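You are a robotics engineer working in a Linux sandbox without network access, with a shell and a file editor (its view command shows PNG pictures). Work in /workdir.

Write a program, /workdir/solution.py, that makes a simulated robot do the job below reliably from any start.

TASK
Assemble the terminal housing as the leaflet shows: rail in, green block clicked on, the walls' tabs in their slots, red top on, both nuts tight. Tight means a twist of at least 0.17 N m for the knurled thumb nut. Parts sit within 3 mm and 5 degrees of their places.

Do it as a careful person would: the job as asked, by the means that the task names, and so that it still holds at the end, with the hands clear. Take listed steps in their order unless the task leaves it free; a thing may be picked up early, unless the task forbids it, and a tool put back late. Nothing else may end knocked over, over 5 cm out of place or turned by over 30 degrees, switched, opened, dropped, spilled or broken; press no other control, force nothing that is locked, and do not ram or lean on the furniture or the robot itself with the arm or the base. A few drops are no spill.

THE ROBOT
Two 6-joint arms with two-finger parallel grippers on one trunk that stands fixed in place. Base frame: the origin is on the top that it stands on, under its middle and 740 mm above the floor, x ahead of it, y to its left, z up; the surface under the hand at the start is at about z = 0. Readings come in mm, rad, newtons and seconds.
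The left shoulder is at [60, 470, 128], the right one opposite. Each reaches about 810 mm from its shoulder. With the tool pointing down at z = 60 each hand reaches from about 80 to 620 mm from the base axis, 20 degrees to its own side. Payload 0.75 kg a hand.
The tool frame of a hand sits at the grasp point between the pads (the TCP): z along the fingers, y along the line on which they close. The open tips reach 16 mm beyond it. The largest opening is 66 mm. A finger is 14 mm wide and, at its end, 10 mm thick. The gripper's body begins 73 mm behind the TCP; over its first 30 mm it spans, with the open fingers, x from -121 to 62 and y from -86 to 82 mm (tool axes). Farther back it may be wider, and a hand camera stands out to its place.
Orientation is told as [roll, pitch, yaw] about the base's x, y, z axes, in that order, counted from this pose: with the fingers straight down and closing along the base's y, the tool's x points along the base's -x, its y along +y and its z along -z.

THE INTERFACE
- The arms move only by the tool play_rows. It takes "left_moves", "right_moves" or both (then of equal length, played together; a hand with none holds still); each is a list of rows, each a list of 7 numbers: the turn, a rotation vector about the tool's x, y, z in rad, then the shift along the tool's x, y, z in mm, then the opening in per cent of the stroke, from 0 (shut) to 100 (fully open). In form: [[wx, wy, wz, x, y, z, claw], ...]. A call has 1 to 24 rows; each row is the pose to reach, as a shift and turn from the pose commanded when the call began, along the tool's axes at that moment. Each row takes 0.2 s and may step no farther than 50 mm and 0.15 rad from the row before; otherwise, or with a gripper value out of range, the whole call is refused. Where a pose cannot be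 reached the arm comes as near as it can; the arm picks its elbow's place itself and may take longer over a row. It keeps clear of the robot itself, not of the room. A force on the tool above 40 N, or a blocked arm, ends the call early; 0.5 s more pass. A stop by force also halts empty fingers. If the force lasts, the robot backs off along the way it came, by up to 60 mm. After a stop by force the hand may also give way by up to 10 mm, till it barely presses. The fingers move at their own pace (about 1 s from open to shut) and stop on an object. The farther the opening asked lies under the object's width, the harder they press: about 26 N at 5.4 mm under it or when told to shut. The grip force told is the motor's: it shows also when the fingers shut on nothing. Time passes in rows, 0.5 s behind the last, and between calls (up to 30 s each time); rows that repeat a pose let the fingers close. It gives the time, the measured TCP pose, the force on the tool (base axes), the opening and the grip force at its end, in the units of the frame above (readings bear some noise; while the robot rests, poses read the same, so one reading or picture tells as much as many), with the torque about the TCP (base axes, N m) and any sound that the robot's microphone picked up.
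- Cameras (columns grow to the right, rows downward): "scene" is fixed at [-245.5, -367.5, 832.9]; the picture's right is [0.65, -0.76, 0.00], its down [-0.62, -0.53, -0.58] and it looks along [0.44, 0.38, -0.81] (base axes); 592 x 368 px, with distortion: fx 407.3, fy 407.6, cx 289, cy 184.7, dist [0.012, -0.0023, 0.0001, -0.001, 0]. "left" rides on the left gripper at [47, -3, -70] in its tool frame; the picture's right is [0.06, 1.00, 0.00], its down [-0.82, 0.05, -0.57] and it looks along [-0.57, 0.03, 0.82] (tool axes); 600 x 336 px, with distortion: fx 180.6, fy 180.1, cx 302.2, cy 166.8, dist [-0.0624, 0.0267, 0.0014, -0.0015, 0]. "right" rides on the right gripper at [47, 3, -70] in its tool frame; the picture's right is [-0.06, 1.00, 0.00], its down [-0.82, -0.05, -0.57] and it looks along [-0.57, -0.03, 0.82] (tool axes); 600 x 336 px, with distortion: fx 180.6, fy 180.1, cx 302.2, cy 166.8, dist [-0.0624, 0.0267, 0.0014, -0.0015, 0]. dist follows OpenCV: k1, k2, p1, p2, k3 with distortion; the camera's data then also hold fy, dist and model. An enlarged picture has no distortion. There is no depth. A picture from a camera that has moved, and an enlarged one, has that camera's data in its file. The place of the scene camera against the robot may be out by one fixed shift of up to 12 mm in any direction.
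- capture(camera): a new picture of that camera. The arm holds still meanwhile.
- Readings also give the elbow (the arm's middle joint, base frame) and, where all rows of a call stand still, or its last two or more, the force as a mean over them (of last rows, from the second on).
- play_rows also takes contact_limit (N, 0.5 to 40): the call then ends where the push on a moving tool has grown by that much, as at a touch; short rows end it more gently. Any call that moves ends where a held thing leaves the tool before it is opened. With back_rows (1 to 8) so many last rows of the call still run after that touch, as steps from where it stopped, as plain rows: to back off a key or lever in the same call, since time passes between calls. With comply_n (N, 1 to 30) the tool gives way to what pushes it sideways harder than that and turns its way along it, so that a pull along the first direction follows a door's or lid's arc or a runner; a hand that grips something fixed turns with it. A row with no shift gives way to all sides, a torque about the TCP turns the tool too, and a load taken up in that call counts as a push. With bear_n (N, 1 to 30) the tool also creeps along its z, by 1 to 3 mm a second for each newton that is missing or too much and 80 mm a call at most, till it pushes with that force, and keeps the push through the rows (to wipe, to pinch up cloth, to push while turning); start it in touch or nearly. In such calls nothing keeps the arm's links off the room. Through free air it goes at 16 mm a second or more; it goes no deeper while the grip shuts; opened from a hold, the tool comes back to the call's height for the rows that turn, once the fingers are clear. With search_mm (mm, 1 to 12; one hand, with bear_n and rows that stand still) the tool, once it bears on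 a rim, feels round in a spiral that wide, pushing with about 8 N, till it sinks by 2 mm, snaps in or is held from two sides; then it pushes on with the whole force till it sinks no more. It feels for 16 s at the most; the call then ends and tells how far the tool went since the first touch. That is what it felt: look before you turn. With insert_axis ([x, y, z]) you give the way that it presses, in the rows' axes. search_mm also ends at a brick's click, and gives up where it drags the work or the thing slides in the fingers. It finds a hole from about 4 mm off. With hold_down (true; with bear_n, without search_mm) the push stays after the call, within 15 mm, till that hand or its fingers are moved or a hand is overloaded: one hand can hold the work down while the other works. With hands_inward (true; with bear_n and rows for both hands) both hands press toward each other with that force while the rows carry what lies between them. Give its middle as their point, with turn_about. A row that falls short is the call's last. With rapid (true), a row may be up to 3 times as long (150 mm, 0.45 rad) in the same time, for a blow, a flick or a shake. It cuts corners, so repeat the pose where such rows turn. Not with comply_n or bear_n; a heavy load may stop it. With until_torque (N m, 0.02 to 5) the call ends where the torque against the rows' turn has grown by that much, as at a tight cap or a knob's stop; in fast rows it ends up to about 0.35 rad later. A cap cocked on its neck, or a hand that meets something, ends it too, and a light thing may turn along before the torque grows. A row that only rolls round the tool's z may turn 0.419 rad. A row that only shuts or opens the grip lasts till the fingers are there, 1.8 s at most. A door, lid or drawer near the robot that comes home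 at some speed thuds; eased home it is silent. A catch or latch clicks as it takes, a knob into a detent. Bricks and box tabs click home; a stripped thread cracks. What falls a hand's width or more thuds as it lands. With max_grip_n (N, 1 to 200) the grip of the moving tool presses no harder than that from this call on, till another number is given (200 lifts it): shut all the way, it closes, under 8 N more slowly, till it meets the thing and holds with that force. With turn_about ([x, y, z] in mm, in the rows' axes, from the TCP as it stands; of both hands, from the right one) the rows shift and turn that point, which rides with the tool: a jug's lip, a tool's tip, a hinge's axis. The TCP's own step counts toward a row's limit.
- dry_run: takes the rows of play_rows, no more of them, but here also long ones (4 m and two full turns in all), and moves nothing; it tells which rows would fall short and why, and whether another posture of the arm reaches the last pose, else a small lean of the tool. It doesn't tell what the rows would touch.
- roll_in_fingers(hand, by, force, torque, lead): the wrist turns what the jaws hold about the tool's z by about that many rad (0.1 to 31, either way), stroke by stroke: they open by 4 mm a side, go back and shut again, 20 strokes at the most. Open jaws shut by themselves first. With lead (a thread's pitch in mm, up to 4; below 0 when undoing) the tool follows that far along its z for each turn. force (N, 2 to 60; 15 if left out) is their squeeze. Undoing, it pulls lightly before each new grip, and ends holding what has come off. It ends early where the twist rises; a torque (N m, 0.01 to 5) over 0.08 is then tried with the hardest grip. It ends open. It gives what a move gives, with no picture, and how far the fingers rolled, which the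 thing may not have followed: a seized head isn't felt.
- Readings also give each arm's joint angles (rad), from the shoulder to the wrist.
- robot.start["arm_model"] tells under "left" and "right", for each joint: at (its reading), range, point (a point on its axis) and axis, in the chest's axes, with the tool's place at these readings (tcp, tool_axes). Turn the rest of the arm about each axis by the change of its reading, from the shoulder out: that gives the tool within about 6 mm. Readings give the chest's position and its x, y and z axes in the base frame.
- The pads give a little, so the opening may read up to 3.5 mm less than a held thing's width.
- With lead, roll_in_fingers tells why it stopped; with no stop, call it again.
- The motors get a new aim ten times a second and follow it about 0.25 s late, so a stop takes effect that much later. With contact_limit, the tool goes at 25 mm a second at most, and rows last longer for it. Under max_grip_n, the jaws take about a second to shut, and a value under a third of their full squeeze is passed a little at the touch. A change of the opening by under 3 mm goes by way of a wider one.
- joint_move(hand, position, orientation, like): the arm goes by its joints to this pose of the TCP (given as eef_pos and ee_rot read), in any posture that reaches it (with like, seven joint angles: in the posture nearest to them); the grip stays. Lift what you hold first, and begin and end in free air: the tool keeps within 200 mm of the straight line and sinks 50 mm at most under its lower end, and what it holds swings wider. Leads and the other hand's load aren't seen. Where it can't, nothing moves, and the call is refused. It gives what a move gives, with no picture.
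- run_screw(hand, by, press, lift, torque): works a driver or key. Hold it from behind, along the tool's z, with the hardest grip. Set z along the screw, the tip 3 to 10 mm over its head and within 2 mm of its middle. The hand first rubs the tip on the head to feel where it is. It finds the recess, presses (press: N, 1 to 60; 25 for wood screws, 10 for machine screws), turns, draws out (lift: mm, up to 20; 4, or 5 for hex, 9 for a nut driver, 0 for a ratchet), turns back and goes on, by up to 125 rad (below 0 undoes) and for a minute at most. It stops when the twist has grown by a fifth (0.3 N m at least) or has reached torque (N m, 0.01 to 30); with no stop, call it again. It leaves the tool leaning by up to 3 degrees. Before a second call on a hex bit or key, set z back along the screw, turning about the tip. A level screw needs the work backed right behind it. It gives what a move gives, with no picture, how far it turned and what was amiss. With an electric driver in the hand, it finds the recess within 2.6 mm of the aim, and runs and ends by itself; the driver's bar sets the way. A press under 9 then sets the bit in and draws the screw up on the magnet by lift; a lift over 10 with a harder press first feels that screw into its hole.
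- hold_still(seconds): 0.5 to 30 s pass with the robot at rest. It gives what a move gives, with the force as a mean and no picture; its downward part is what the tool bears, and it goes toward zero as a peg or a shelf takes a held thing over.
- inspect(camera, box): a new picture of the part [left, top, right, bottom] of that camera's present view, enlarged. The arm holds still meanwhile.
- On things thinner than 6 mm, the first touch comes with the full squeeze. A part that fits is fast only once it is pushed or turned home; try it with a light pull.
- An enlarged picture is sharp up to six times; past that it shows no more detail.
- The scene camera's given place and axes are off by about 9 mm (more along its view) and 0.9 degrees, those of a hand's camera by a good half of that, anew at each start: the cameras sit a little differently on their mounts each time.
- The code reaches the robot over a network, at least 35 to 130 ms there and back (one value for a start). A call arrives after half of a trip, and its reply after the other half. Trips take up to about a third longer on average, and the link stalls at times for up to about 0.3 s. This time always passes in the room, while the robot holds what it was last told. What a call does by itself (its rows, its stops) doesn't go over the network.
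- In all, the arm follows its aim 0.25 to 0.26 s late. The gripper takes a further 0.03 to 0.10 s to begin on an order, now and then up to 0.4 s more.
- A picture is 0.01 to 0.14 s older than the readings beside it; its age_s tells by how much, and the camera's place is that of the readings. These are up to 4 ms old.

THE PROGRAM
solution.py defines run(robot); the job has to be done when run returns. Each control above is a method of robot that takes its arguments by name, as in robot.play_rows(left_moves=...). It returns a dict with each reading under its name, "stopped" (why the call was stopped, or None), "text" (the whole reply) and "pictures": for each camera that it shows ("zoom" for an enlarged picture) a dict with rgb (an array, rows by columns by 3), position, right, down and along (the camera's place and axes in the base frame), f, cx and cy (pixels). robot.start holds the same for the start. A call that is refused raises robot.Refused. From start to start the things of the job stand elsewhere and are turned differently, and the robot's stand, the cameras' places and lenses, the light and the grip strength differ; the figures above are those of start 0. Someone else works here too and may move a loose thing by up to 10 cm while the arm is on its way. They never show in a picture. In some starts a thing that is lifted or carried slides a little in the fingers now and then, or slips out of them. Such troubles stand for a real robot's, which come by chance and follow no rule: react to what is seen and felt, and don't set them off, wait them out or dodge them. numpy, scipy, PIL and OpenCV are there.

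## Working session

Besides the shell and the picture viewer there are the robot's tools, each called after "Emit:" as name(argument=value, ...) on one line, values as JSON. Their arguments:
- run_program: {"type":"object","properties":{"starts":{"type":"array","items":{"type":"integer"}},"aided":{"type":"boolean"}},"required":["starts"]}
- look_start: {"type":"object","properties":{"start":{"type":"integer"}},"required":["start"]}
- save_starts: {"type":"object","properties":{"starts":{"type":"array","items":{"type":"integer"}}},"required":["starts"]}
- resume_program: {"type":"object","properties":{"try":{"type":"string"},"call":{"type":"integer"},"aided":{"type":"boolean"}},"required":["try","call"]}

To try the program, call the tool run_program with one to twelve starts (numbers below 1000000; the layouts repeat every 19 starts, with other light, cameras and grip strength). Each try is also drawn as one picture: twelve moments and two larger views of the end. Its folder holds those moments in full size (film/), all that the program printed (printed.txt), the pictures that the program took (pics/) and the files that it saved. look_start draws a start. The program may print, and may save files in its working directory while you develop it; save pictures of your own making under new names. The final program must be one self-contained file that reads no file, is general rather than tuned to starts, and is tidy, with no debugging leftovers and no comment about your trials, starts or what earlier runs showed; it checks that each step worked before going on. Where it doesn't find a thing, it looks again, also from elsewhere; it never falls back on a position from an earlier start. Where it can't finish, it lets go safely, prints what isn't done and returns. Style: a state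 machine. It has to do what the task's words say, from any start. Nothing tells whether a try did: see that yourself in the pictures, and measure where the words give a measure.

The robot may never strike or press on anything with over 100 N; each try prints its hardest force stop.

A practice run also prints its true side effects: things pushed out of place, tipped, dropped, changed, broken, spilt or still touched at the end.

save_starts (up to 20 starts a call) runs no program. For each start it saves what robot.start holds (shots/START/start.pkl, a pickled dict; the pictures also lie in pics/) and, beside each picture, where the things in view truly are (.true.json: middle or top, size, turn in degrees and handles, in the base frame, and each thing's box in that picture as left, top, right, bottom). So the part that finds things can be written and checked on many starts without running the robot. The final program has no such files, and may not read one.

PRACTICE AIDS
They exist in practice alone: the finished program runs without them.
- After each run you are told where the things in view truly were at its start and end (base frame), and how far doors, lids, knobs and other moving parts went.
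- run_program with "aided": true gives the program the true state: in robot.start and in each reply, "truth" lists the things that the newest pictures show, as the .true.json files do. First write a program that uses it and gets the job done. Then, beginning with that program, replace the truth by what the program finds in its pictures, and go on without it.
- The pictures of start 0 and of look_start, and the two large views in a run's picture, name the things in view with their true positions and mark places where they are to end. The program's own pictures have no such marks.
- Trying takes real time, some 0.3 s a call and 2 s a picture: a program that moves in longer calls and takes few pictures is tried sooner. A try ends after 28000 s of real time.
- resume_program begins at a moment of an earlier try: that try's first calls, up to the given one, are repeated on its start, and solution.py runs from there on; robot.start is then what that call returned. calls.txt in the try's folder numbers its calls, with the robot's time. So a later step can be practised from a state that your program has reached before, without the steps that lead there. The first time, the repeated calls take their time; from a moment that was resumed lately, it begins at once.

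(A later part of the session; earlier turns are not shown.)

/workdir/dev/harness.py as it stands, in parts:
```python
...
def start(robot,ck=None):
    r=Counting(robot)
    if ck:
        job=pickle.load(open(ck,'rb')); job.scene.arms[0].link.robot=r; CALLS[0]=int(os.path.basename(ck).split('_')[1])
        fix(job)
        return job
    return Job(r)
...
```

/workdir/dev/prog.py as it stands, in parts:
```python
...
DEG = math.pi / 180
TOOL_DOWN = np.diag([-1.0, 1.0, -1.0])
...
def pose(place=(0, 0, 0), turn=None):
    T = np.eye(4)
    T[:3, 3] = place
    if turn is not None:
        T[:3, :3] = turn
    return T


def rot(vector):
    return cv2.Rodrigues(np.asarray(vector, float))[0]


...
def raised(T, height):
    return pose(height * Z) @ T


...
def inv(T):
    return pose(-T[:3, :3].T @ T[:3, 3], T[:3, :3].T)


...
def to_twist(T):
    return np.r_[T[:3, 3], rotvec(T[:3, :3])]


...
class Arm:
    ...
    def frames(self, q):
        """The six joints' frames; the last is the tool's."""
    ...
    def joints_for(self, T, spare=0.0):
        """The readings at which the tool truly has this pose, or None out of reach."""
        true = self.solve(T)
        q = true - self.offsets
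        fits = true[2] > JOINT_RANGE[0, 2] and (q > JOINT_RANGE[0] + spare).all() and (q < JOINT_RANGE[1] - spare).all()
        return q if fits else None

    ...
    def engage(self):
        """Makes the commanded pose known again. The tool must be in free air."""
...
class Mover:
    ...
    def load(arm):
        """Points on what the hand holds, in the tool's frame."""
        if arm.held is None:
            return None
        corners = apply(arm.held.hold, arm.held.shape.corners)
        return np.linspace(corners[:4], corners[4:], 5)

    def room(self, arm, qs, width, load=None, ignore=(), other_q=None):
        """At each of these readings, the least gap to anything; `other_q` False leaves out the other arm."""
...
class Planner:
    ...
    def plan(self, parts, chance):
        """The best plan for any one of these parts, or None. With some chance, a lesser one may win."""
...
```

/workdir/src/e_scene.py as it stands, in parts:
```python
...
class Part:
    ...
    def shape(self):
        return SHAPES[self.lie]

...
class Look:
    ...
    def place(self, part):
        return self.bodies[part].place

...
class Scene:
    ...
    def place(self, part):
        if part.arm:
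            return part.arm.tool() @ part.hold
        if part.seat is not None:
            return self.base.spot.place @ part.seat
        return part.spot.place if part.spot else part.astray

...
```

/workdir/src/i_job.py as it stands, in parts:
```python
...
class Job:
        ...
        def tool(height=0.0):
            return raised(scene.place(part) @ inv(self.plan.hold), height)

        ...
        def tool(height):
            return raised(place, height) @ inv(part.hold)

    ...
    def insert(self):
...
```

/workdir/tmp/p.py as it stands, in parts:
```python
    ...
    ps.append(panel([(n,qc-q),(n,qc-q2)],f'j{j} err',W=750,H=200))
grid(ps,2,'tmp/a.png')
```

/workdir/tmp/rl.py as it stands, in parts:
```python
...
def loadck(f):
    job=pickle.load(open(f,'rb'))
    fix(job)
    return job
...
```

```bash
cd /workdir; cat src/d_arm.py src/h_plan.py
```

```text
# --------------------------------------------------------------------------- the arms
# Joints run from the waist to the wrist's roll and count the same way in both arms.

JOINT_AXES = (2, 1, 1, 2, 1, 2)
LINKS = np.array([[0, 0, 0], [0, 0, 0], [59.55, 0, 300], [0, 0, 300], [0, 0, 0], [0, 0, 199.7]])
JOINT_RANGE = np.array([[-2.6, -1.6, 0.45, -2.9, 0.3, -2.95], [2.6, 1.17, 2.9, 2.9, 2.13, 2.95]])
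COMPLIANCE = np.array([3.0, 2.4, 3.8, 8.0, 6.0, 15.0]) * 1e-3     # rad per N m
FRICTION = np.array([4.3, 10.0, 8.0, 2.5, 2.7, 4.7]) * 1e-3       # how far a joint trails its aim
STROKE = 66.0         # the gripper's widest opening
TIP = 16.0            # how far the fingertips reach beyond the TCP


class Blocked(Exception):
    """A move ended early."""


class Link:
    """Calls the robot and keeps its newest readings."""

    def __init__(self, robot):
        self.robot, self.readings, self.sounds = robot, robot.start, []

    def move(self, control, **arguments):
        self.readings = getattr(self.robot, control)(**arguments)
        self.sounds += [line for line in self.readings["text"].splitlines() if line.startswith("heard")]
        return self.readings

    def picture(self, camera, box):
        return self.robot.inspect(camera=camera, box=[int(round(b)) for b in box])["pictures"]["zoom"]


class Arm:
    """An arm with its hand camera. `q` is what the motors read; the links truly stand at q + offsets."""

    def __init__(self, link, name):
        self.link, self.name = link, name
        start = link.robot.start
        self.shoulder = np.add(start["arm_model"][name]["point"][1], start["chest position"])
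        self.lens = {key: start["pictures"][name][key] for key in ("f", "cx", "cy", "dist")}
        self.lens["size"] = np.array(start["pictures"][name]["rgb"].shape[1::-1])
        self.given_mount = inv(self.read_pose()) @ camera_pose(start["pictures"][name])
        self.mount, self.offsets, self.gains = self.given_mount, np.zeros(6), np.ones(3)
        self.aim = self.q                 # the joints last commanded
        self.engaged = False              # after a stop, the aim is only roughly known
        self.trim = np.zeros((2, 6))      # learnt extra lead of each joint, going down and going up
        self.idle_twists = []             # the wrist's friction, as felt in turns with nothing held
        self.claw = 100.0
        self.held = None

    def reading(self, key):
        return self.link.readings[f"{self.name}_{key}"]

    def read_pose(self):
        return pose(self.reading("eef_pos"), Rotation.from_euler("xyz", self.reading("ee_rot")).as_matrix() @ TOOL_DOWN)

    @property
    def q(self):
        return self.solve(self.read_pose())

    @property
    def width(self):
        return self.reading("gripper_width")

    @property
    def twist(self):
        """The torque with which the wrist turns clockwise, seen along the tool, its own friction included."""
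        return -float(self.read_pose()[:3, 2] @ self.reading("wrist_torque"))

    def frames(self, q):
        """The six joints' frames; the last is the tool's."""
        q = np.asarray(q, float)
        T, frames = pose(self.shoulder), []
        for k, (axis, reach) in enumerate(zip(JOINT_AXES, LINKS)):
            i, j = (axis + 1) % 3, (axis + 2) % 3
            step = np.tile(pose(reach), q.shape[:-1] + (1, 1))
            step[..., i, i] = step[..., j, j] = np.cos(q[..., k])
            step[..., j, i], step[..., i, j] = np.sin(q[..., k]), -np.sin(q[..., k])
            T = T @ step
            frames.append(T)
        return np.stack(frames, axis=-3)

    def solve(self, T):
        """The joints for a tool pose, elbow up; the arm is stretched where the pose is too far."""
        wrist = T[:3, 3] - LINKS[5, 2] * T[:3, 2] - self.shoulder
        upper, fore, kink = np.linalg.norm(LINKS[2]), LINKS[3, 2], math.atan2(LINKS[2, 0], LINKS[2, 2])
        waist = math.atan2(wrist[1], wrist[0])
        bend = math.acos(np.clip((wrist @ wrist - upper ** 2 - fore ** 2) / (2 * upper * fore), -1, 1))
        shoulder = (math.atan2(math.hypot(*wrist[:2]), wrist[2]) - kink
                    - math.atan2(fore * math.sin(bend), upper + fore * math.cos(bend)))
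        M = (rot(Z * waist) @ rot(Y * (shoulder + bend + kink))).T @ T[:3, :3]
        return np.array([waist, shoulder, bend + kink, math.atan2(M[1, 2], M[0, 2]),
                         math.acos(np.clip(M[2, 2], -1, 1)), math.atan2(M[2, 1], -M[2, 0])])

    def tool(self, q=None):
        """The tool's true pose."""
        return self.frames((self.q if q is None else q) + self.offsets)[..., 5, :, :]

    def joints_for(self, T, spare=0.0):
        """The readings at which the tool truly has this pose, or None out of reach."""
        true = self.solve(T)
        q = true - self.offsets
        fits = true[2] > JOINT_RANGE[0, 2] and (q > JOINT_RANGE[0] + spare).all() and (q < JOINT_RANGE[1] - spare).all()
        return q if fits else None

    def jacobian(self, q):
        """The tool's twist, in its own axes, for each joint's turn."""
        frames = inv(self.frames(q)[5]) @ self.frames(q)
        axes = frames[np.arange(6), :3, JOINT_AXES]
        return np.r_[np.cross(frames[:, :3, 3], axes).T, axes.T]

    def camera_slopes(self, q):
        """The camera's twist for a change of the joint offsets and of the mount."""
        return np.c_[adjoint(inv(self.mount)) @ self.jacobian(q + self.offsets), np.eye(6)]

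    def sag(self, q):
        """How far the arm's weight turns each joint from its aim."""
        frames = self.frames(q)
        origins, axes = frames[:, :3, 3], frames[np.arange(6), :3, JOINT_AXES]
        torque = np.zeros(6)
        for borne_by, place, mass in ((2, origins[1:3].mean(0), 0.8), (3, origins[2:4].mean(0), 0.75),
                                      (6, apply(frames[5], (-10, 0, -110)), 0.9)):
            torque[:borne_by] += (axes * np.cross(place - origins, -9.81e-3 * mass * Z)).sum(1)[:borne_by]
        return COMPLIANCE * torque

    def aim_for(self, q, way):
        """The aim that brings each joint to q going this way (1 or -1), or leaves it at rest there (0)."""
        trim = self.trim.mean(axis=0) + way * (self.trim[1] - self.trim[0]) / 2
        return q - self.sag(q) + way * FRICTION + trim

    def learn(self, goal, way):
        """Adapts the leads to where the joints came to rest."""
        miss = np.clip(goal - self.q, -0.01, 0.01) * (np.abs(way) > 0.99)
        self.trim += miss * np.where([way < 0, way > 0], 0.35, 0.15)

    def engage(self):
        """Makes the commanded pose known again. The tool must be in free air."""
        if self.engaged:
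            return
        self.trim -= self.trim.mean(axis=0)
        aim = self.aim_for(self.q, np.zeros(6))
        T = self.frames(aim)[5]
        self.link.move("joint_move", hand=self.name, position=T[:3, 3].tolist(),
                       orientation=Rotation.from_matrix(T[:3, :3] @ TOOL_DOWN).as_euler("xyz").tolist())
        self.aim, self.engaged = aim, True

    def play(self, aims, **options):
        """Commands these joint aims one after the other, in as many rows and calls as they need."""
        steps = [self.aim]
        for aim in aims:
            change = to_twist(inv(self.frames(steps[-1])[5]) @ self.frames(aim)[5])
            count = 1 + int(max(np.linalg.norm(change[:3]) / 46, np.linalg.norm(change[3:]) / 0.135))
            steps += list(np.linspace(steps[-1], aim, count + 1)[1:])
        poses = self.frames(steps)[:, 5]
        first = 0
        while first < len(steps) - 1:
            left = len(steps) - 1 - first
            count = left if left <= 20 else min(20, left - 6)
            twists = [to_twist(inv(poses[first]) @ T) for T in poses[first + 1:first + count + 1]]
            rows = [[*map(float, t[3:]), *map(float, t[:3]), self.claw] for t in twists]
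            reply = self.link.move("play_rows", **{self.name + "_moves": rows}, **options)
            first += count
            self.aim = steps[first]
            if reply["stopped"]:
                self.aim, self.engaged = self.q, False
                raise Blocked(reply["stopped"])
        return reply

    def follow(self, path, learn=True):
        """Runs through these joint readings, one for each row, and rests at the last."""
        path = np.array([self.q, *path])
        way, aims = np.zeros(6), []
        for k in range(1, len(path)):
            ahead = path[min(k + 1, len(path) - 1)] - path[max(k - 3, 0)]
            way = np.where(np.abs(ahead) > 4e-4, np.sign(ahead), 0)
            aims.append(self.aim_for(path[k], way))
        self.play(aims + [aims[-1]] * 2 + [self.aim_for(path[-1], np.zeros(6))])
        if learn:
            self.learn(path[-1], way)

    def line(self, T, pace):
        """The joint readings along a straight way to this true pose, `pace` mm apart, or None."""
        here = self.tool()
        change = inv(here) @ T
        shift, turn = change[:3, 3], rotvec(change[:3, :3])
        count = 1 + int(max(np.linalg.norm(shift) / pace, np.linalg.norm(turn) / 0.1))
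        path = [self.joints_for(here @ pose(shift * s, rot(turn * s)), -0.04) for s in np.arange(1, count + 1) / count]
        return None if any(q is None for q in path) or np.abs(np.diff([self.q] + path, axis=0)).max() > 0.5 else path

    def glide(self, T, pace=12.0, learn=True):
        path = self.line(T, pace)
        if path is None:
            raise Blocked("out of reach")
        self.follow(path, learn)

    def rise(self, height, pace=14.0):
        """Goes straight up by this much, or as far as the arm reaches."""
        for share in (1.0, 0.7, 0.4):
            path = self.line(raised(self.tool(), share * height), pace) if height > 0 else None
            if path:
                return self.follow(path, learn=False)

    def withdraw(self, distance):
        self.glide(self.tool() @ pose(-distance * Z), 10.0, learn=False)

    def relax(self):
        """Stops pushing."""
        self.follow([self.q], learn=False)

    def settle(self, T, tolerance, lever=50.0, depth=0.4, tries=10):
        """Pulls each joint a little harder, step by step, till the tool's pose is right: `lever` mm from
        the TCP it may be off by `tolerance` sideways, and along the tool by tolerance / depth."""
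        goal = self.solve(T) - self.offsets
        slopes = self.jacobian(goal) * np.array([1, 1, depth, lever, lever, lever])[:, None]
        q, way, moved = self.q, np.zeros(6), np.zeros(6)
        for _ in range(tries):
            note("   settle", np.linalg.norm(slopes @ (goal - q)), (goal - q) * 1000)
            if np.linalg.norm(slopes @ (goal - q)) < tolerance:
                break
            step = np.clip(goal - q, -0.015, 0.015)
            wanted = np.sign(step) * (np.abs(step) * np.linalg.norm(slopes, axis=0) > 0.35 * tolerance)
            onward = self.aim + 0.8 * step + 0.15 * wanted * FRICTION * (moved * wanted < 5e-4)
            aim = np.where(wanted == way, onward, self.aim_for(q + step, 0.6 * wanted))
            self.play([np.where(wanted == 0, self.aim, aim)] * 2)
            way, moved, q = np.where(wanted == 0, way, wanted), self.q - q, self.q
            lead = np.clip(self.aim - self.aim_for(q, way), -0.01, 0.01) * (moved * wanted > 8e-4)
            self.trim += lead * np.where([way < 0, way > 0], 0.5, 0.1)
        note("   settled", np.linalg.norm(slopes @ (goal - q)), _)

    def press(self, T, force, rows=3):
        """Aims at a true pose and, beyond it, pushes down with about this force."""
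        goal = self.solve(T) - self.offsets
        torque = self.jacobian(goal)[:3].T @ T[:3, :3].T @ (-force * Z) / 1000
        aim = self.aim_for(goal, np.clip(torque / 0.15, -1, 1)) + COMPLIANCE * torque
        return self.play([*np.linspace(self.aim, aim, rows + 1)[1:], aim, aim])

    def roll(self, angle, pace=0.4, **options):
        """Turns the wrist alone."""
        count = 1 + int(abs(angle) / pace)
        rows = [[0.0, 0.0, float(angle * k / count), 0.0, 0.0, 0.0, self.claw] for k in range(1, count + 1)]
        reply = self.link.move("play_rows", **{self.name + "_moves": rows}, **options)
        self.aim = self.aim + angle * np.eye(6)[5]
        if reply["stopped"]:
            self.aim, self.engaged = self.q, False
        return reply["stopped"]

    def grip(self, width):
        """Opens the fingers to this width; 0 shuts them with their full force."""
        self.claw = float(np.clip(100 * width / STROKE, 0, 100))
        self.play([self.aim] * 2)

# --------------------------------------------------------------------------- what to hold where

# tip: where the fingertips go on the part; yaws: how the tool may be turned on it;
# width: what the fingers close on; opening: how wide they come and go.
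Grasp = collections.namedtuple("Grasp", "tip yaws width opening")
GRASPS = {"rail": Grasp((0, 0, 3.5), (0, 180), 35.0, 50.0),
          "block": Grasp((0, 0, 13), (0, 180, 90, 270), 42.0, 58.0),
          "wall": Grasp((0, -21, 44), (0, 180), 2.0, 18.0),
          "top": Grasp((0, 0, 14.5), (0, 180), 15.5, 32.0),
          "nut": Grasp((0, 0, 4.5), range(0, 360, 30), 23.5, 38.0),
          "rail over": Grasp((32, 0, 7.5), (0, 180), 27.0, 44.0),
          "block over": Grasp((0, 0, 14), (0, 180, 90, 270), 42.0, 58.0),
          "block on side": Grasp((0, 4, 25), (90, 270), 40.0, 56.0),
          "block on end": Grasp((-4, 0, 22), (0, 180), 43.5, 58.0),
          "wall over": Grasp((0, -21, 38), (0, 180), 2.0, 18.0),
          "wall on back": Grasp((74, -4, 22), (90, 270), 2.0, 18.0),
          "wall on ends": Grasp((62, 4, 32), (0, 180), 55.0, 66.0),
          "nut over": Grasp((0, 0, 3), range(0, 360, 30), 23.5, 38.0),
          "nut on rim": Grasp((0, 0, 3), (0, 180), 23.5, 38.0)}
# Where a part ends on the base, and how far above that it first meets what guides it.
SEATS = {"rail": (flat(0, 0, 0, DECK), 64.0), "block": (flat(0, 0, 0, 26.5), 9.0),
         "wall": (flat(0, -23, 0, 8.0), 8.0), "top": (flat(0, 0, 0, 62.5), 9.5),
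         "nut": (flat(STUD_X, 0, 0, 72.5), 7.5)}
CARRY = 98.0          # a part's underside this high clears everything but the leaflet
STAND_OFF = 70.0      # from this far a hand comes to a part in the other hand
ROLL = 2.6            # the wrist turns a nut from minus this to plus this

# `seat` is None where the part is only brought to `stage`, for a better hold.
Plan = collections.namedtuple("Plan", "cost arm part hold seat stage")


class Planner:
    """Chooses the hand and the hold that bring a part to its seat, by way of the table if need be."""

    def __init__(self, scene, mover):
        self.scene, self.mover = scene, mover
        self.random = np.random.default_rng(2)

    @staticmethod
    def holds(lie):
        """The part's poses in the tool's frame, each with how far the tool leans."""
        grasp = GRASPS[lie]
        for lean, yaw in itertools.product((0, 14, -14, 28, -28), grasp.yaws):
            tip = np.add(grasp.tip, 7 * abs(math.sin(lean * DEG)) * Z)
            yield inv(pose(tip, rot(Z * yaw * DEG) @ TOOL_DOWN @ rot(Y * lean * DEG)) @ pose(-TIP * Z)), abs(lean)

    def seats(self, kind):
        """The free seats for a part of this kind, in every way that it may be turned."""
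        taken = [part.seat[:2, 3] for part in self.scene.parts if part.kind == kind and part.seat is not None]
        seats = [seat for seat in (SEATS[kind][0], HALF_TURN @ SEATS[kind][0])
                 if all(np.linalg.norm(seat[:2, 3] - other) > 20 for other in taken)]
        return [seat @ flat(0, 0, yaw * DEG) for seat in seats for yaw in (range(0, 360, 45) if kind == "nut" else [0])]

    def strain(self, arm, part, place, hold, least_room=1.5, roll=0.0, spare=0.06):
        """How awkward it is to come down on a part at this place; infinite where it can't be done."""
        tool = place @ inv(hold)
        qs = [arm.joints_for(raised(tool, s * (CARRY - place[2, 3])), spare) for s in (0, 0.3, 1)]
        if any(q is None for q in qs) or np.abs(qs[0] - qs[2]).max() > 1.0:
            return math.inf
        room = self.mover.room(arm, qs, GRASPS[part.lie].opening, ignore=[part], other_q=False).min()
        if room < least_room:
            return math.inf
        return 3 * max(0.0, 1.0 - qs[0][2]) + 0.1 * max(0.0, 12 - room) + 0.1 * abs(qs[0][5] - roll)

    def ending(self, arm, part, hold):
        """The best seat for a part that is held like this, or None. A nut comes with the wrist turned back."""
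        base, roll = self.scene.base.spot.place, -ROLL if part.kind == "nut" else 0.0
        spare = 0.0 if part.arm else 0.06
        cost, seat = min(((self.strain(arm, part, base @ seat, hold, -3.0, roll, spare), seat)
                          for seat in self.seats(part.kind)), key=lambda option: option[0])
        return Plan(cost, arm, part, hold, seat, None) if cost < math.inf else None

    def endings(self, part, chance):
        """For each arm and hold, the best seat and what it costs, with up to `chance` added by lot."""
        found = []
        for arm, (hold, lean) in itertools.product(self.scene.arms, self.holds(part.lie)):
            plan = self.ending(arm, part, hold) if lean <= (0 if part.kind == "nut" else 14) else None
            if plan:
                found.append(plan._replace(cost=plan.cost + 0.15 * lean + chance * self.random.random()))
        return found

    def direct(self, part, place, endings):
        plans = [plan._replace(cost=plan.cost + self.strain(plan.arm, part, place, plan.hold)) for plan in endings]
        return min((plan for plan in plans if plan.cost < math.inf), key=lambda plan: plan.cost, default=None)

    def stages(self, part):
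        """Free places on the table between the arms, those with most room first."""
        others = [other for other in self.scene.parts if other is not part and other.loose]
        solids = np.concatenate([moved_planes(self.scene.place(other), box_planes(*other.shape.corners[[0, -1]])[None])
                                 for other in others])
        outline = part.shape.point[::8] * (1, 1, 0) + 2 * Z
        found = []
        for x, y, yaw in itertools.product(range(110, 441, 30), range(-210, 211, 30),
                                           [0] if part.lie in ROUND else range(0, 360, 45)):
            place = flat(x, y, yaw * DEG)
            points = apply(place, outline)
            room = min(distance_to(points, solids).min(), np.linalg.norm(points, axis=1).min() - 60)
            if room > 18:
                found.append((min(room, 45) - 0.1 * abs(y) - 0.1 * abs(x - 220), place))
        return [place for _, place in sorted(found, key=lambda option: -option[0])]

    def starts(self, part):
        """All plans that take the part up, the best first."""
        plans = [Plan(self.strain(arm, part, self.scene.place(part), hold) + 0.05 * lean, arm, part, hold, None, None)
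                 for arm, (hold, lean) in itertools.product(self.scene.arms, self.holds(part.lie))]
        return sorted((plan for plan in plans if plan.cost < math.inf), key=lambda plan: plan.cost)

    def righting(self, part):
        """A plan that takes up a fallen part so that the other hand can take it over."""
        return next((plan for plan in self.starts(part) if self.takings(part, plan.hold)), None)

    def relay(self, part, endings):
        """A plan that brings the part to where a direct plan can take it."""
        starts, plans = self.starts(part)[:8], []
        for stage in self.stages(part)[:300] if starts and endings else ():
            first = min((plan._replace(cost=plan.cost + self.strain(plan.arm, part, stage, plan.hold), stage=stage)
                         for plan in starts), key=lambda plan: plan.cost)
            second = self.direct(part, stage, endings) if first.cost < math.inf else None
            if second:
                plans.append(first._replace(cost=first.cost + second.cost + 4))
            if len(plans) == 10:
                break
        return min(plans, key=lambda plan: plan.cost, default=None)

    def put_down(self, part):
        """A plan that stands a held part on the table, or None."""
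        plans = (Plan(self.strain(part.arm, part, stage, part.hold), part.arm, part, part.hold, None, stage)
                 for stage in self.stages(part))
        return next((plan for plan in plans if plan.cost < math.inf), None)

    def plan(self, parts, chance):
        """The best plan for any one of these parts, or None. With some chance, a lesser one may win."""
        fallen = next(filter(None, (self.righting(part) for part in parts if part.fallen)), None)
        if fallen:
            return fallen
        parts = [part for part in parts if not part.fallen]
        endings = {part: self.endings(part, chance) for part in parts}
        plans = [self.direct(part, self.scene.place(part), endings[part]) for part in parts]
        if not any(plan and plan.cost < 5 + chance for plan in plans):
            plans += [self.relay(part, endings[part]) for part in parts]
        return min(filter(None, plans), key=lambda plan: plan.cost, default=None)

    def takings(self, part, hold):
        """For a fallen part that is held like this, the best upright holds in which the other hand can take it
        over, each with its cost and the taker's pose against the giver's."""
        giver, taker = (np.concatenate([hand_spheres(width) - (0, 0, back, 0) for back in (0, 20)
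                                        for width in (GRASPS[lie].width, GRASPS[lie].opening)])
                        for lie in (part.lie, part.kind))
        found = []
        for taken, lean in self.holds(part.kind):
            across = hold @ FALLEN[part.lie] @ inv(taken)
            gap = sphere_gap(np.c_[apply(across, taker[:, :3]), taker[:, 3]][None], giver)[0]
            if gap > 2.5:
                found.append((0.1 * lean - 0.3 * min(gap, 8), taken, across))
        return sorted(found, key=lambda option: option[0])[:4]

    def meeting(self, part):
        """The pose in which to offer a fallen part to the other hand, and that hand's hold; or None."""
        hands, takings, found = (part.arm, self.scene.other(part.arm)), self.takings(part, part.hold), []
        for turn, (cost, taken, across) in itertools.product(Rotation.random(1500, self.random).as_matrix(), takings):
            tool = pose(self.random.uniform((200, -80, 220), (400, 80, 300)), turn)
            qs = [arm.joints_for(T @ pose(-back * Z), 0.12) for arm, T in zip(hands, (tool, tool @ across))
                  for back in (0, STAND_OFF)]
            if all(q is not None for q in qs):
                strain = np.abs(np.subtract(qs, (0, 0, 1.7, 0, 1.2, 0))).max(axis=0) @ (0, 0, 0.5, 1, 1, 0.2)
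                found.append((cost + strain, tool, taken, (qs[:2], qs[2:])))
        for _, tool, taken, ways in sorted(found, key=lambda option: option[0]):
            if all(self.mover.room(arm, qs, STROKE, other_q=False).min() > 50 for arm, qs in zip(hands, ways)):
                return tool, taken
        return None

    def over_stud(self, arm, seat, height=0.0):
        """The tool's pose for a hold of the nut at this seat, with the wrist turned back."""
        tips = apply(self.scene.base.spot.place @ seat, (6.0 + height) * Z)
        return arm.tool(np.r_[(arm.solve(pose(tips + TIP * Z, TOOL_DOWN)) - arm.offsets)[:5], -ROLL])

    def nearest_hand(self, plan):
        """The plan with the arm that stretches least to its seat."""
        seat = self.scene.base.spot.place @ plan.seat
        return plan._replace(arm=min(self.scene.arms, key=lambda arm: np.linalg.norm(arm.shoulder - seat[:3, 3])))

    def watch_poses(self, plan):
        """Readings from which the other hand sees both the base and the part above its seat, best first."""
        scene, holder, watcher = self.scene, plan.arm, self.scene.other(plan.arm)
        base = scene.base.spot.place
        place = raised(base @ plan.seat, SEATS[plan.part.kind][1] + 3)
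        tool = place @ inv(plan.hold)
        works = [holder.solve(raised(tool, height)) - holder.offsets for height in (-10, CARRY - place[2, 3])]
        if plan.part.kind == "nut":
            works += [np.r_[works[0][:5], roll] for roll in np.linspace(-ROLL, ROLL, 8)]
        solids = [moved_planes(scene.place(part), part.shape.solids) for part in scene.parts
                  if not (part.lost or part is plan.part)]
        solids += [moved_planes(place, plan.part.shape.solids), moved_planes(tool, finger_solids(GRASPS[plan.part.kind].width))]
        solids, target = np.concatenate(solids), (base[:3, 3] + place[:3, 3]) / 2 + 25 * Z
        found = []
        for distance, bearing, elevation in itertools.product((330, 390, 470), range(0, 360, 20), (30, 42)):
            q = self.mover.aimed(watcher, target, distance, bearing * DEG, elevation * DEG)
            if q is None or min(self.mover.room(watcher, q, STROKE, other_q=work)[0] for work in works) < 30:
                continue
            eye, merit = (watcher.tool(q) @ watcher.mount)[:3, 3], elevation ** 0.5 / distance
            for shape, at, power in ((plan.part.shape, place, 1.0), (scene.base.shape, base, 0.4)):
                _, _, probe, facing = shape.facing(apply(inv(at), eye))
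                merit *= shape.weight[facing][~hidden(apply(at, probe[facing]), eye, solids)].sum() ** power
            found.append((merit / (1 + 0.03 * np.abs(q - watcher.q).sum()), q))
        return [q for _, q in sorted(found, key=lambda option: -option[0])]
```

```bash
cd /workdir; cat src/f_motion.py; cat dev/stub.py; cat dev/harness.py 2>/dev/null | head -80; ls dev
```

```text
# --------------------------------------------------------------------------- getting about
# The arms are rows of spheres (x, y, z, radius); the things are convex solids.

HAND_SPHERES = np.array([[0, -60, -108, 32], [0, 60, -108, 32], [0, 0, -118, 45], [40, 0, -92, 27],
                         [-55, 0, -108, 35], [-98, 0, -102, 30], [0, 0, -160, 45], [0, 0, -200, 45]], float)
FINGER_SPHERES = np.array([[3, 5, 11, 5], [6, 7, 1, 7], [9, 10, -12, 9], [12, 14, -29, 12], [16, 18, -52, 17]], float)
MAST_SPHERES = np.array([[0, 0, 15, 55], [-125, 0, 670, 110]] + [[-150 * s, 0, 50 + 500 * s, 32]
                                                                 for s in np.linspace(0, 1, 14)])
SIGHT = 7 * DEG       # the clear part of a hand camera's view lies this far from the tool's z


def sphere_gap(spheres, others):
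    """For each set of spheres, its least distance to the others."""
    apart = np.linalg.norm(spheres[:, :, None, :3] - others[:, :3], axis=-1)
    return (apart - spheres[:, :, None, 3] - others[:, 3]).min(axis=(1, 2))


def hand_spheres(width):
    """A hand at this opening, in its tool's frame."""
    fingers = [(FINGER_SPHERES + (0, width / 2, 0, 0)) * (i, j, 1, 1) for i in (-1, 1) for j in (-1, 1)]
    return np.concatenate(fingers + [HAND_SPHERES])


class Mover:
    """Finds ways that keep an arm and its load off the things, the mast and the other arm."""

    def __init__(self, scene):
        self.scene = scene
        self.random = np.random.default_rng(1)

    @staticmethod
    def spheres(arm, qs, width, load=None):
        """The spheres of an arm's fingers, load, hand and links at each of these readings."""
        carried = [] if load is None else [np.c_[load.reshape(-1, 3), np.full(load.size // 3, 2.0)]]
        local = np.concatenate(carried + [hand_spheres(width)])
        frames = arm.frames(np.atleast_2d(qs) + arm.offsets)
        places = [np.einsum("nij,kj->nki", frames[:, 5, :3, :3], local[:, :3]) + frames[:, None, 5, :3, 3]]
        for first, second in ((3, 2), (2, 1)):
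            share = np.array([0.2, 0.4, 0.6, 0.8, 1.0])[:, None]
            places.append(frames[:, None, first, :3, 3] * (1 - share) + frames[:, None, second, :3, 3] * share)
        radii = np.r_[local[:, 3], np.full(5, 42.0), np.full(5, 55.0)]
        return np.concatenate([np.concatenate(places, axis=1), np.tile(radii[:, None], (len(frames), 1, 1))], axis=2)

    @staticmethod
    def load(arm):
        """Points on what the hand holds, in the tool's frame."""
        if arm.held is None:
            return None
        corners = apply(arm.held.hold, arm.held.shape.corners)
        return np.linspace(corners[:4], corners[4:], 5)

    def room(self, arm, qs, width, load=None, ignore=(), other_q=None):
        """At each of these readings, the least gap to anything; `other_q` False leaves out the other arm."""
        spheres, scene = self.spheres(arm, qs, width, load), self.scene
        gaps = [sphere_gap(spheres, MAST_SPHERES) - 10,
                sphere_gap(spheres[:, :-8], np.array([[*arm.shoulder, 70], [*arm.shoulder[:2], 30, 75]]))]
        solids = [moved_planes(scene.place(part), part.shape.solids) for part in scene.parts
                  if not (part.lost or part.arm or part in ignore)]
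        if solids:
            gaps.append((distance_to(spheres[..., :3], np.concatenate(solids)) - spheres[..., 3]).min(axis=1))
        if other_q is not False:
            other = scene.other(arm)
            theirs = self.spheres(other, other.q if other_q is None else other_q, other.width, self.load(other))[0]
            gaps.append(sphere_gap(spheres, theirs) - 10)
        return np.min(gaps, axis=0)

    def _rows(self, arm, corners, pace):
        """Readings along the lines between these corners, about `pace` mm apart."""
        rows = []
        for a, b in zip(corners, corners[1:]):
            tools = arm.frames(np.linspace(a, b, 5))[:, 5]
            length = np.linalg.norm(np.diff(tools[:, :3, 3], axis=0), axis=1).sum()
            rows += list(np.linspace(a, b, 2 + int(max(length / pace, np.abs(b - a).max() * 330 / pace)))[1:])
        return np.array(rows)

    def _free(self, arm, corners, margin, floor):
        rows = np.r_[[corners[0]], self._rows(arm, corners, 25.0)]
        load = self.load(arm)
        room = self.room(arm, rows, arm.width, load)
        spheres = self.spheres(arm, rows, arm.width, load)
        height = (spheres[..., 2] - spheres[..., 3])[:, :-5].min(axis=1)
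        steps = np.arange(len(rows))
        ok = True
        for values, wanted in ((room, margin), (height, floor)):
            allowed = np.minimum(wanted, np.minimum(values[0] + 3 * steps, values[-1] + 3 * steps[::-1]) - 2)
            ok = ok and (values >= allowed).all()
        return ok

    def _via(self, arm, q):
        """Some pose near this one, higher up and nearer to the shoulder."""
        T = arm.tool(q)
        inward = unit((arm.shoulder - T[:3, 3]) * (1, 1, 0))
        shift = self.random.uniform((0, -0.2, -0.5), (1, 1, 0.5)) @ [Z, inward, np.cross(Z, inward)]
        return arm.joints_for(pose(shift * self.random.choice([60, 120, 220])) @ T)

    def route(self, arm, goal, margin=18.0, floor=40.0):
        start = arm.q
        if self._free(arm, [start, goal], margin, floor):
            return [start, goal]
        ways = []
        for shares in [(0.5,), (0.0,), (1.0,), (0.0, 1.0), (0.2, 0.8), (0.0, 0.5, 1.0)] * 25:
            vias = [self._via(arm, start + s * (goal - start)) for s in shares]
            if all(via is not None for via in vias):
                ways.append([start, *vias, goal])
        ways.sort(key=lambda way: np.linalg.norm(np.diff(way, axis=0)[:, :3], axis=1).sum())
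        return next((way for way in ways if self._free(arm, way, margin, floor)), None)

    def go(self, arm, goal, **clearances):
        """Takes the arm to these readings; tells whether there was a way."""
        arm.engage()
        way = self.route(arm, goal, **clearances)
        if way is not None:
            rows = self._rows(arm, way, 28.0 if arm.held else 38.0)
            padded = np.r_[[arm.q] * 2, rows, [goal] * 2]
            arm.follow((padded[:-2] + 2 * padded[1:-1] + padded[2:])[1:] / 4)
        return way is not None

    def rest(self, arm):
        """Takes the arm to its own side, out of the other's way."""
        height = 320.0 if self.scene.leaflet.lost else 250.0
        for x, side in ((290, 0.85), (250, 1.0), (200, 0.7), (250, 1.3)):
            q = arm.joints_for(pose((x, side * arm.shoulder[1], height), TOOL_DOWN))
            if q is not None and self.room(arm, q, arm.width)[0] > 35 and self.go(arm, q, floor=height - 140):
                return True
        return False

    def bring(self, arm, goal, then=(), **clearances):
        """As go, but first sends the other arm off if it is in the way here or at the readings that follow."""
        other = self.scene.other(arm)
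        theirs = self.spheres(other, other.q, other.width, self.load(other))[0]
        if sphere_gap(self.spheres(arm, [goal, *then], arm.width, self.load(arm)), theirs).min() > 35:
            if self.go(arm, goal, **clearances):
                return True
        self.rest(other)
        return self.go(arm, goal, **clearances)

    @staticmethod
    def aimed(arm, target, distance, bearing, elevation, roll=0.0):
        """The readings at which the hand's camera looks at a point along this bearing, or None."""
        sight = rot(Z * bearing) @ rot(Y * (elevation - math.pi / 2)) @ TOOL_DOWN @ rot(Z * roll)
        turn = sight @ rot(Y * SIGHT)
        return arm.joints_for(pose(target - distance * sight[:, 2] - turn @ arm.mount[:3, 3], turn), 0.05)
import sys; sys.path.insert(0,'/workdir/dev')
from harness import *
def run(robot):
    drive(start(robot))
import pickle,os,sys,json,time,traceback,numpy as np,cv2
import prog
from prog import *
np.set_printoptions(precision=1,suppress=True,linewidth=220)
CALLS=[0]
class Counting:
    def __init__(s,r): s._r=r; s.start=r.start; s.Refused=r.Refused
    def __getattr__(s,n):
        f=getattr(s._r,n)
        def g(**k):
            CALLS[0]+=1; r=f(**k)
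            if 'truth' in r and r['truth']: TRUTH[0]=r['truth']
            return r
        return g
TRUTH=[None]
def fmt(w):
    if isinstance(w,(float,np.floating)): return '%.2f'%w
    if isinstance(w,(list,tuple)): return '['+' '.join(fmt(x) for x in w)+']'
    if isinstance(w,np.ndarray): return '['+' '.join('%.1f'%x for x in w.ravel())+']'
    return str(w)
LOG=[]
def note(*w):
    if w and w[0]=='!!' and not isinstance(w[2],(Setback,Blocked)): w=w+(traceback.format_exc(),)
    line=f'{CALLS[0]} '+' '.join(fmt(x) for x in w); LOG.append(line); open('notes.txt','a').write(line+'\n')
prog.note=note
def keep(look,wanted):
    if wanted: draw(look,f'look_{CALLS[0]:03d}.jpg')
prog.keep=keep
prog.Link.__getstate__=lambda s:{'readings':{k:v for k,v in s.readings.items() if k!='pictures'},'sounds':s.sounds}
def draw(look,name):
    ims=[]
    for pic in look.fit.pictures:
        im=cv2.resize(np.clip(pic.rgb,0,255).astype(np.uint8)[:,:,::-1],None,fx=1.5,fy=1.5,interpolation=cv2.INTER_CUBIC)
        for b in look.fit.bodies:
            if not any(p is pic and x is b for p,x in look.fit.pairs): continue
            E=look.fit.edges(pic,b)
            if not len(E.pixel): continue
            o,c=E.match(pic,2.5)
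            for u,oo,cc in zip(E.pixel,o,c):
                cv2.circle(im,tuple(int(x) for x in np.round(((u+.5)*1.5-.5)*16)),14,(0,255,0) if abs(oo)<1 and cc>.3 else (255,0,255),-1,cv2.LINE_AA,4)
        ims.append(im)
    cv2.imwrite(name,np.hstack(ims))
def checkpoint(job):
    look=job.__dict__.pop('look',None)
    if look: draw(look,f'look_{CALLS[0]:03d}.jpg')
    pickle.dump(job,open(f'ck_{CALLS[0]:03d}_{job.state.name}.pkl','wb'))
def start(robot,ck=None):
    r=Counting(robot)
    if ck:
        job=pickle.load(open(ck,'rb')); job.scene.arms[0].link.robot=r; CALLS[0]=int(os.path.basename(ck).split('_')[1])
        fix(job)
        return job
    return Job(r)
def drive(job,until=None):
    try:
        while job.state is not State.DONE:
            job.step(); checkpoint(job)
            p=job.plan
            note('==',job.state.name,*( (p.part.kind,p.arm.name,p.cost,'stage' if p.seat is None else '') if p and job.state is State.FETCH else ()))
            if until and until(job): break
    except Exception:
        note(traceback.format_exc())
        if 'look' in job.__dict__: draw(job.look,f'look_{CALLS[0]:03d}.jpg')

_follow=Arm.follow
def follow(s,path,learn=True):
    s._q0=s.q; s._n=len(path); return _follow(s,path,learn)
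_learn=Arm.learn
def learn(s,goal,way):
    open('moves.txt','a').write(json.dumps([s.name,s._n,s._q0.tolist(),goal.tolist(),s.q.tolist(),np.array(way,float).tolist(),s.aim_for(goal,way).tolist(),s.sag(goal).tolist()])+'\n'); _learn(s,goal,way)
Arm.follow=follow; Arm.learn=learn
def fix(job):
    for p in job.scene.parts:
        p.__dict__.pop('shape',None); p.__dict__.setdefault('lie',p.kind)
def keep(look,wanted):
    if wanted is None: pickle.dump(look,open(f'ident_{CALLS[0]:03d}.pkl','wb'))
    elif wanted: draw(look,f'look_{CALLS[0]:03d}.jpg')
prog.keep=keep
__pycache__
base0.py
devkit.py
exp1.py
exp2.py
harness.py
kin0.py
load.py
plot.py
prog.py
sab.py
stub.py
```

```bash
cd /workdir; cat tmp/rl.py; cat dev/sab.py; ls runs/026_start2 | grep -vE "^(ck_|look_|ident_)" | head; ls runs/026_start2/pics | wc -l
```

```text
import sys; sys.path.insert(0,'/workdir/dev')
from harness import *
import glob
prog.note=lambda *a:None
def loadck(f):
    job=pickle.load(open(f,'rb'))
    fix(job)
    return job
def shot(job,run,n):
    d=json.load(open(f'{run}/pics/{n:03d}_zoom.json')); d['rgb']=cv2.imread(f'{run}/pics/{n:03d}_zoom.png')[:,:,::-1]
    arm=min(job.scene.arms,key=lambda a:np.linalg.norm(apply(a.read_pose(),a.given_mount[:3,3])-d['position']))
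    return Shot(d,arm)
def pics(run): return sorted(int(os.path.basename(f)[:3]) for f in glob.glob(run+'/pics/*_zoom.json'))
def matching(job,run,arm):
    p=apply(arm.read_pose(),arm.given_mount[:3,3])
    return [n for n in pics(run) if np.linalg.norm(p-json.load(open(f'{run}/pics/{n:03d}_zoom.json'))['position'])<.6]
def shots_at(job,run,call):
    """the pictures of the inspect calls just before this call, by arm"""
    calls=[l.split() for l in open(run+'/calls.txt')]
    ins=[int(c[0]) for c in calls if c[3]=='inspect']; P=pics(run)
    return [shot(job,run,P[ins.index(c)]) for c in (call-1,call) if c in ins]
def overlay(look,s,parts,k=1.5):
    im=cv2.resize(np.clip(s.rgb,0,255).astype(np.uint8)[:,:,::-1],None,fx=k,fy=k,interpolation=cv2.INTER_CUBIC)
    for p in parts:
        E=look.fit.edges(s,look.bodies[p])
        if not len(E.pixel): continue
        o,c=E.match(s,3)
        for u,n,oo,cc,tt in zip(E.pixel,E.normal,o,c,E.tolerance):
            col=(0,255,0) if abs(oo)<tt and cc>.3 else (255,0,255) if cc>.3 else (255,255,0)
            cv2.circle(im,tuple(int(x) for x in np.round(((u+.5)*k-.5)*16)),18,col,-1,cv2.LINE_AA,4)
    return im
"""practice only: lets held parts fall on purpose, to test the recovery"""
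from harness import *
def drop(job,arm,rng,tilt):
    part=arm.held; T=arm.tool()
    for _ in range(20):
        a=rng.uniform(0,2*math.pi); R=rot(np.array([math.cos(a),math.sin(a),0])*tilt*rng.uniform(.4,1))
        G=pose(T[:3,3]+(0,0,10),R@T[:3,:3]); q=arm.joints_for(G,.05)
        if q is not None and arm.line(G,12) and job.mover.room(arm,q,arm.width,job.mover.load(arm))[0]>6 and apply(G@part.hold,part.shape.corners)[:,2].min()>25:
            arm.glide(G); break
    note('DROP',part.lie,job.scene.place(part)[:3,3],math.acos(job.scene.place(part)[2,2]*.9999)/DEG)
    arm.grip(GRASPS[part.lie].opening+6); arm.grip(0.)
    raise Blocked('the held thing left the tool')
def sabotage(job,seed,where,tilt,kinds):
    rng=np.random.default_rng(seed); left=list(kinds)
    def hook(name):
        f=getattr(job.__class__,name)
        def g(s):
            part=s.plan.part
            if part.kind in left and not part.fallen:
                left.remove(part.kind)
                if where=='base':
                    T=s.above_seat(CARRY-s.plan.seat[2,3],rng.uniform(-45,45,2))
                    if part.arm.joints_for(T) is not None: s.travel(part.arm,T,T)
                drop(s,part.arm,rng,tilt)
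            return f(s)
        setattr(job.__class__,name,g)
    hook('bring')
def make(where,tilt,kinds):
    def run(robot):
        job=start(robot); sabotage(job,int(abs(robot.start['left_eef_pos'][0])*10),where,tilt,kinds); drive(job)
    return run
calls.txt
film
film.png
moves.txt
notes.txt
pics
printed.txt
solution.py
570
```

```bash
cd /workdir; cat > tmp/w1.py <<'E'
from rl import *
np.set_printoptions(precision=2)
job=loadck('/workdir/runs/026_start2/ck_255_FETCH.pkl')
p=job.plan; arm=p.arm
T=job.scene.place(p.part)@inv(p.hold)
print(T); print(arm.joints_for(T), arm.shoulder)
for h in (98,60,30,0):
    q=arm.joints_for(raised(T,h)); print(h,q, job.mover.room(arm,q,18,ignore=[p.part],other_q=False))
job=loadck('/workdir/runs/026_start2/ck_269_RECOVER.pkl')
arm=job.plan.arm
print(arm.q, arm.aim, arm.tool())
print(job.link.readings['text'])
for part in job.scene.parts: print(part.kind, part.lie, job.scene.place(part)[:3,3] if not part.lost else None)
E
cd tmp; python3 w1.py
```

```text
[[  0.56   0.83   0.    70.41]
 [  0.83  -0.56   0.   324.15]
 [  0.     0.    -1.    38.  ]
 [  0.     0.     0.     1.  ]]
[-1.52 -0.5   2.72  0.05  0.93  0.7 ] [ 60.  470.  127.9]
98 [-1.52 -0.7   2.47  0.05  1.38  0.7 ] [44.97]
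60 [-1.52 -0.65  2.58  0.05  1.22  0.7 ] [32.55]
30 [-1.52 -0.59  2.65  0.05  1.08  0.7 ] [24.74]
0 [-1.52 -0.5   2.72  0.05  0.93  0.7 ] [18.21]
[-1.52 -0.59  2.65  0.05  1.19  0.7 ] [-1.5  -0.48  2.75  0.04  1.    0.73] [[  0.56   0.83  -0.    69.63]
 [  0.82  -0.56   0.09 341.68]
 [  0.07  -0.05  -1.    71.84]
 [  0.     0.     0.     1.  ]]
time: 544.1
left_eef_pos: [75.9, 343.0, 72.3]
left_ee_rot: [-0.031, 0.107, -2.243]
left_wrist_force: [1.5, -3.6, 1.9]
left_mean force: [0.83, -3.12, 1.12]
left_wrist_torque: [0.03, 0.02, -0.02]
left_gripper_width: 0.2
left_grasp_force: 15.4
left_joint angles: [1.518, -0.59, 0.0, 2.646, -0.052, 1.189, -0.7]
left_elbow: [55.1, 587.8, 411.2]
right_eef_pos: [305.0, 64.7, 130.1]
right_ee_rot: [0.005, 0.229, -1.672]
right_wrist_force: [0.2, -0.1, -0.2]
right_mean force: [-0.14, 0.1, 0.07]
right_wrist_torque: [0.01, -0.03, -0.01]
right_gripper_width: 65.8
right_grasp_force: 0.1
right_joint angles: [1.117, 0.735, 0.0, 0.789, 0.075, 1.401, 2.784]
right_elbow: [169.8, -250.8, 310.7]
left joints allow a turn about the tool's z of: [2.269, -3.665]
chest position: [-0.0, 0.0, 127.9]
chest axes: [[1.0, 0.0, 0.0], [0.0, 1.0, 0.0], [0.0, 0.0, 1.0]]
base base [307.52  68.97   0.  ]
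leaflet leaflet [592.6  128.47   0.  ]
rail rail [306.68  68.29  16.  ]
block block [306.81  68.38  26.5 ]
wall wall on back [129.41 279.59   0.  ]
wall wall [391.68 397.94   0.  ]
top top [ 190.96 -236.45    0.  ]
nut nut [203.12  10.78   0.  ]
nut nut [103.18  13.92   0.  ]
```

```bash
cd /workdir; python3 - <<'E'
import json,glob,cv2,numpy as np
run='runs/026_start2'
calls=[l.split() for l in open(run+'/calls.txt')]
ins=[int(c[0]) for c in calls if c[3]=='inspect']
P=sorted(glob.glob(run+'/pics/*_zoom.png'))
print(len(ins),len(P))
ims=[cv2.imread(P[ins.index(c)]) for c in (257,259,262)]
h=min(i.shape[0] for i in ims)
ims=[cv2.resize(i,None,fx=420/i.shape[0],fy=420/i.shape[0]) for i in ims]
cv2.imwrite('tmp/a.png',np.hstack(ims))
E
```

```text
282 282
```

View /workdir/tmp/a.png

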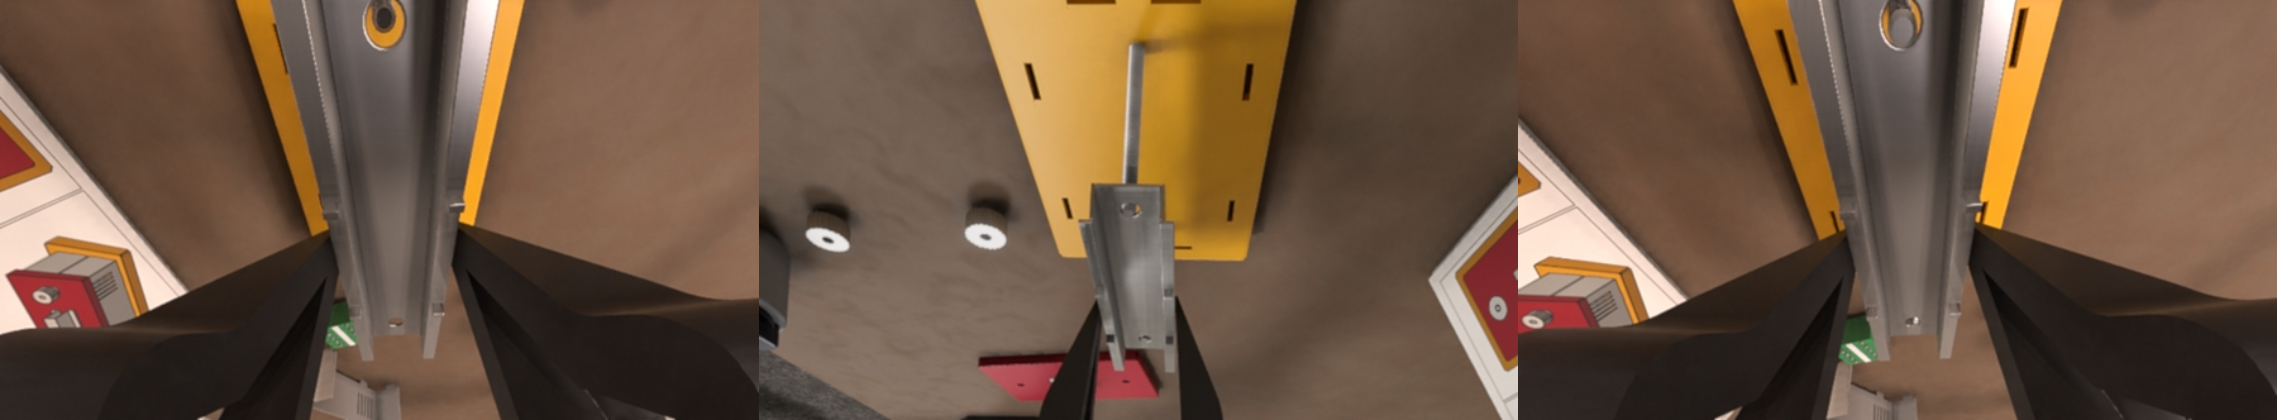

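```bash
cd /workdir; python3 - <<'E'
import pickle,glob
f=sorted(glob.glob('shots/*/start.pkl'))[0]
s=pickle.load(open(f,'rb'))
print(s['arm_model']['left']['range'])
E
cat > solution.py <<'E'
import sys; sys.path.insert(0,'/workdir/dev')
from harness import *
def run(robot):
    job=start(robot); arm=job.scene.arms[0]; arm.engage()
    rng=np.random.default_rng(0); out=[]; shown=0
    while len(out)<700:
        r=rng.uniform(70,330) if len(out)<550 else rng.uniform(330,650); b=rng.uniform(-2.4,1.2); z=rng.choice([20.,40.,70.,110.,150.,250.])
        yaw=rng.uniform(-math.pi,math.pi); lean=rng.choice([0,0,14,-14,28,-28])*DEG
        T=pose((arm.shoulder[0]+r*math.cos(b),arm.shoulder[1]+r*math.sin(b),z),rot(Z*yaw)@TOOL_DOWN@rot(Y*lean))
        q=arm.joints_for(T)
        if q is None or job.mover.room(arm,q,30,other_q=False)[0]<-25: continue
        steps=np.linspace(arm.aim,q,9)[1:]
        rows=[]
        for T2 in arm.frames(steps)[:,5]:
            t=to_twist(inv(arm.frames(arm.aim)[5])@T2); rows.append([*map(float,t[3:]),*map(float,t[:3]),100.])
        try: rep=robot.dry_run(left_moves=rows)
        except robot.Refused as e:
            print('ref',str(e)[:200]); continue
        out.append((q,T,job.mover.room(arm,q,30,other_q=False)[0],rep['text']))
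    pickle.dump(out,open('dry.pkl','wb'))
E
```

```text
[[-3.05433, 3.05433], [-1.81514, 1.22173], [0.0, 0.0], [0.03491, 3.10669], [-3.05433, 3.05433], [-1.8326, 2.19911], [-3.05433, 3.05433]]
```

Emit:
run_program(starts=[2], aided=true)

```text
start 2: the program ran to its end; ended at 34 s after 701 calls; force stops 0; side effects: none; picture: runs/027_start2/film.png
truly, at the start (base frame, mm): slotted housing base middle [305.0, 71.0, 40.0], turned -95.0 degrees; top hat rail middle [502.0, -141.0, 10.0], turned -173.0 degrees; bent housing wall middle [154.0, 265.0, 32.0], turned 144.0 degrees; bent housing wall middle [391.0, 398.0, 32.0], turned 115.0 degrees; housing top middle [188.0, -236.0, 15.0], turned 5.0 degrees; terminal block middle [372.0, 247.0, 16.0], turned -76.0 degrees; knurled thumb nut middle [101.0, 14.0, 8.0], turned -18.0 degrees; knurled thumb nut middle [201.0, 12.0, 8.0], turned 110.0 degrees; housing leaflet middle [598.0, 128.0, 133.0], turned -98.0 degrees
truly, at the end (base frame, mm): slotted housing base middle [305.0, 71.0, 40.0], turned -95.0 degrees; top hat rail middle [502.0, -141.0, 10.0], turned -173.0 degrees; bent housing wall middle [154.0, 265.0, 32.0], turned 144.0 degrees; bent housing wall middle [391.0, 398.0, 32.0], turned 115.0 degrees; housing top middle [188.0, -236.0, 15.0], turned 5.0 degrees; terminal block middle [372.0, 247.0, 16.0], turned -76.0 degrees; knurled thumb nut middle [101.0, 14.0, 8.0], turned -18.0 degrees; knurled thumb nut middle [201.0, 12.0, 8.0], turned 110.0 degrees; housing leaflet middle [598.0, 128.0, 133.0], turned -98.0 degrees
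```

```bash
cd /workdir; cat > tmp/w2.py <<'E'
from rl import *
import re,collections
np.set_printoptions(precision=2)
out=pickle.load(open('/workdir/runs/027_start2/dry.pkl','rb'))
c=collections.Counter(re.sub(r'[-\d.]+','#',o[3])[:260] for o in out)
for k,v in c.most_common(8): print(v,repr(k))
E
cd tmp; python3 w2.py
```

```text
525 'every row is in reach'
35 "left hand would fall short: row # (row #: the arm would meet the robot's body; short by # mm and # rad; no clear posture reaches the last pose from here)"
28 'left hand would fall short: row # (row #: joint # at its end (# is at the shoulder); short by # mm and # rad; another posture of the arm reaches the last pose)'
28 'left hand would fall short: row #, # (row #: joint # at its end (# is at the shoulder); short by # mm and # rad; another posture of the arm reaches the last pose)'
21 "left hand would fall short: row # (row #: the arm would meet the robot's body; short by # mm and # rad; no clear posture reaches the last pose from here; it does with the tool turned by [#, #, #] rad about the base axes)"
11 'left hand would fall short: row #, #, # (row #: joint # at its end (# is at the shoulder); short by # mm and # rad; another posture of the arm reaches the last pose)'
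9 "left hand would fall short: row #, #, # (row #: the arm would meet the robot's body; short by # mm and # rad; another posture of the arm reaches the last pose)"
9 "left hand would fall short: row #, # (row #: the arm would meet the robot's body; short by # mm and # rad; no clear posture reaches the last pose from here)"
```

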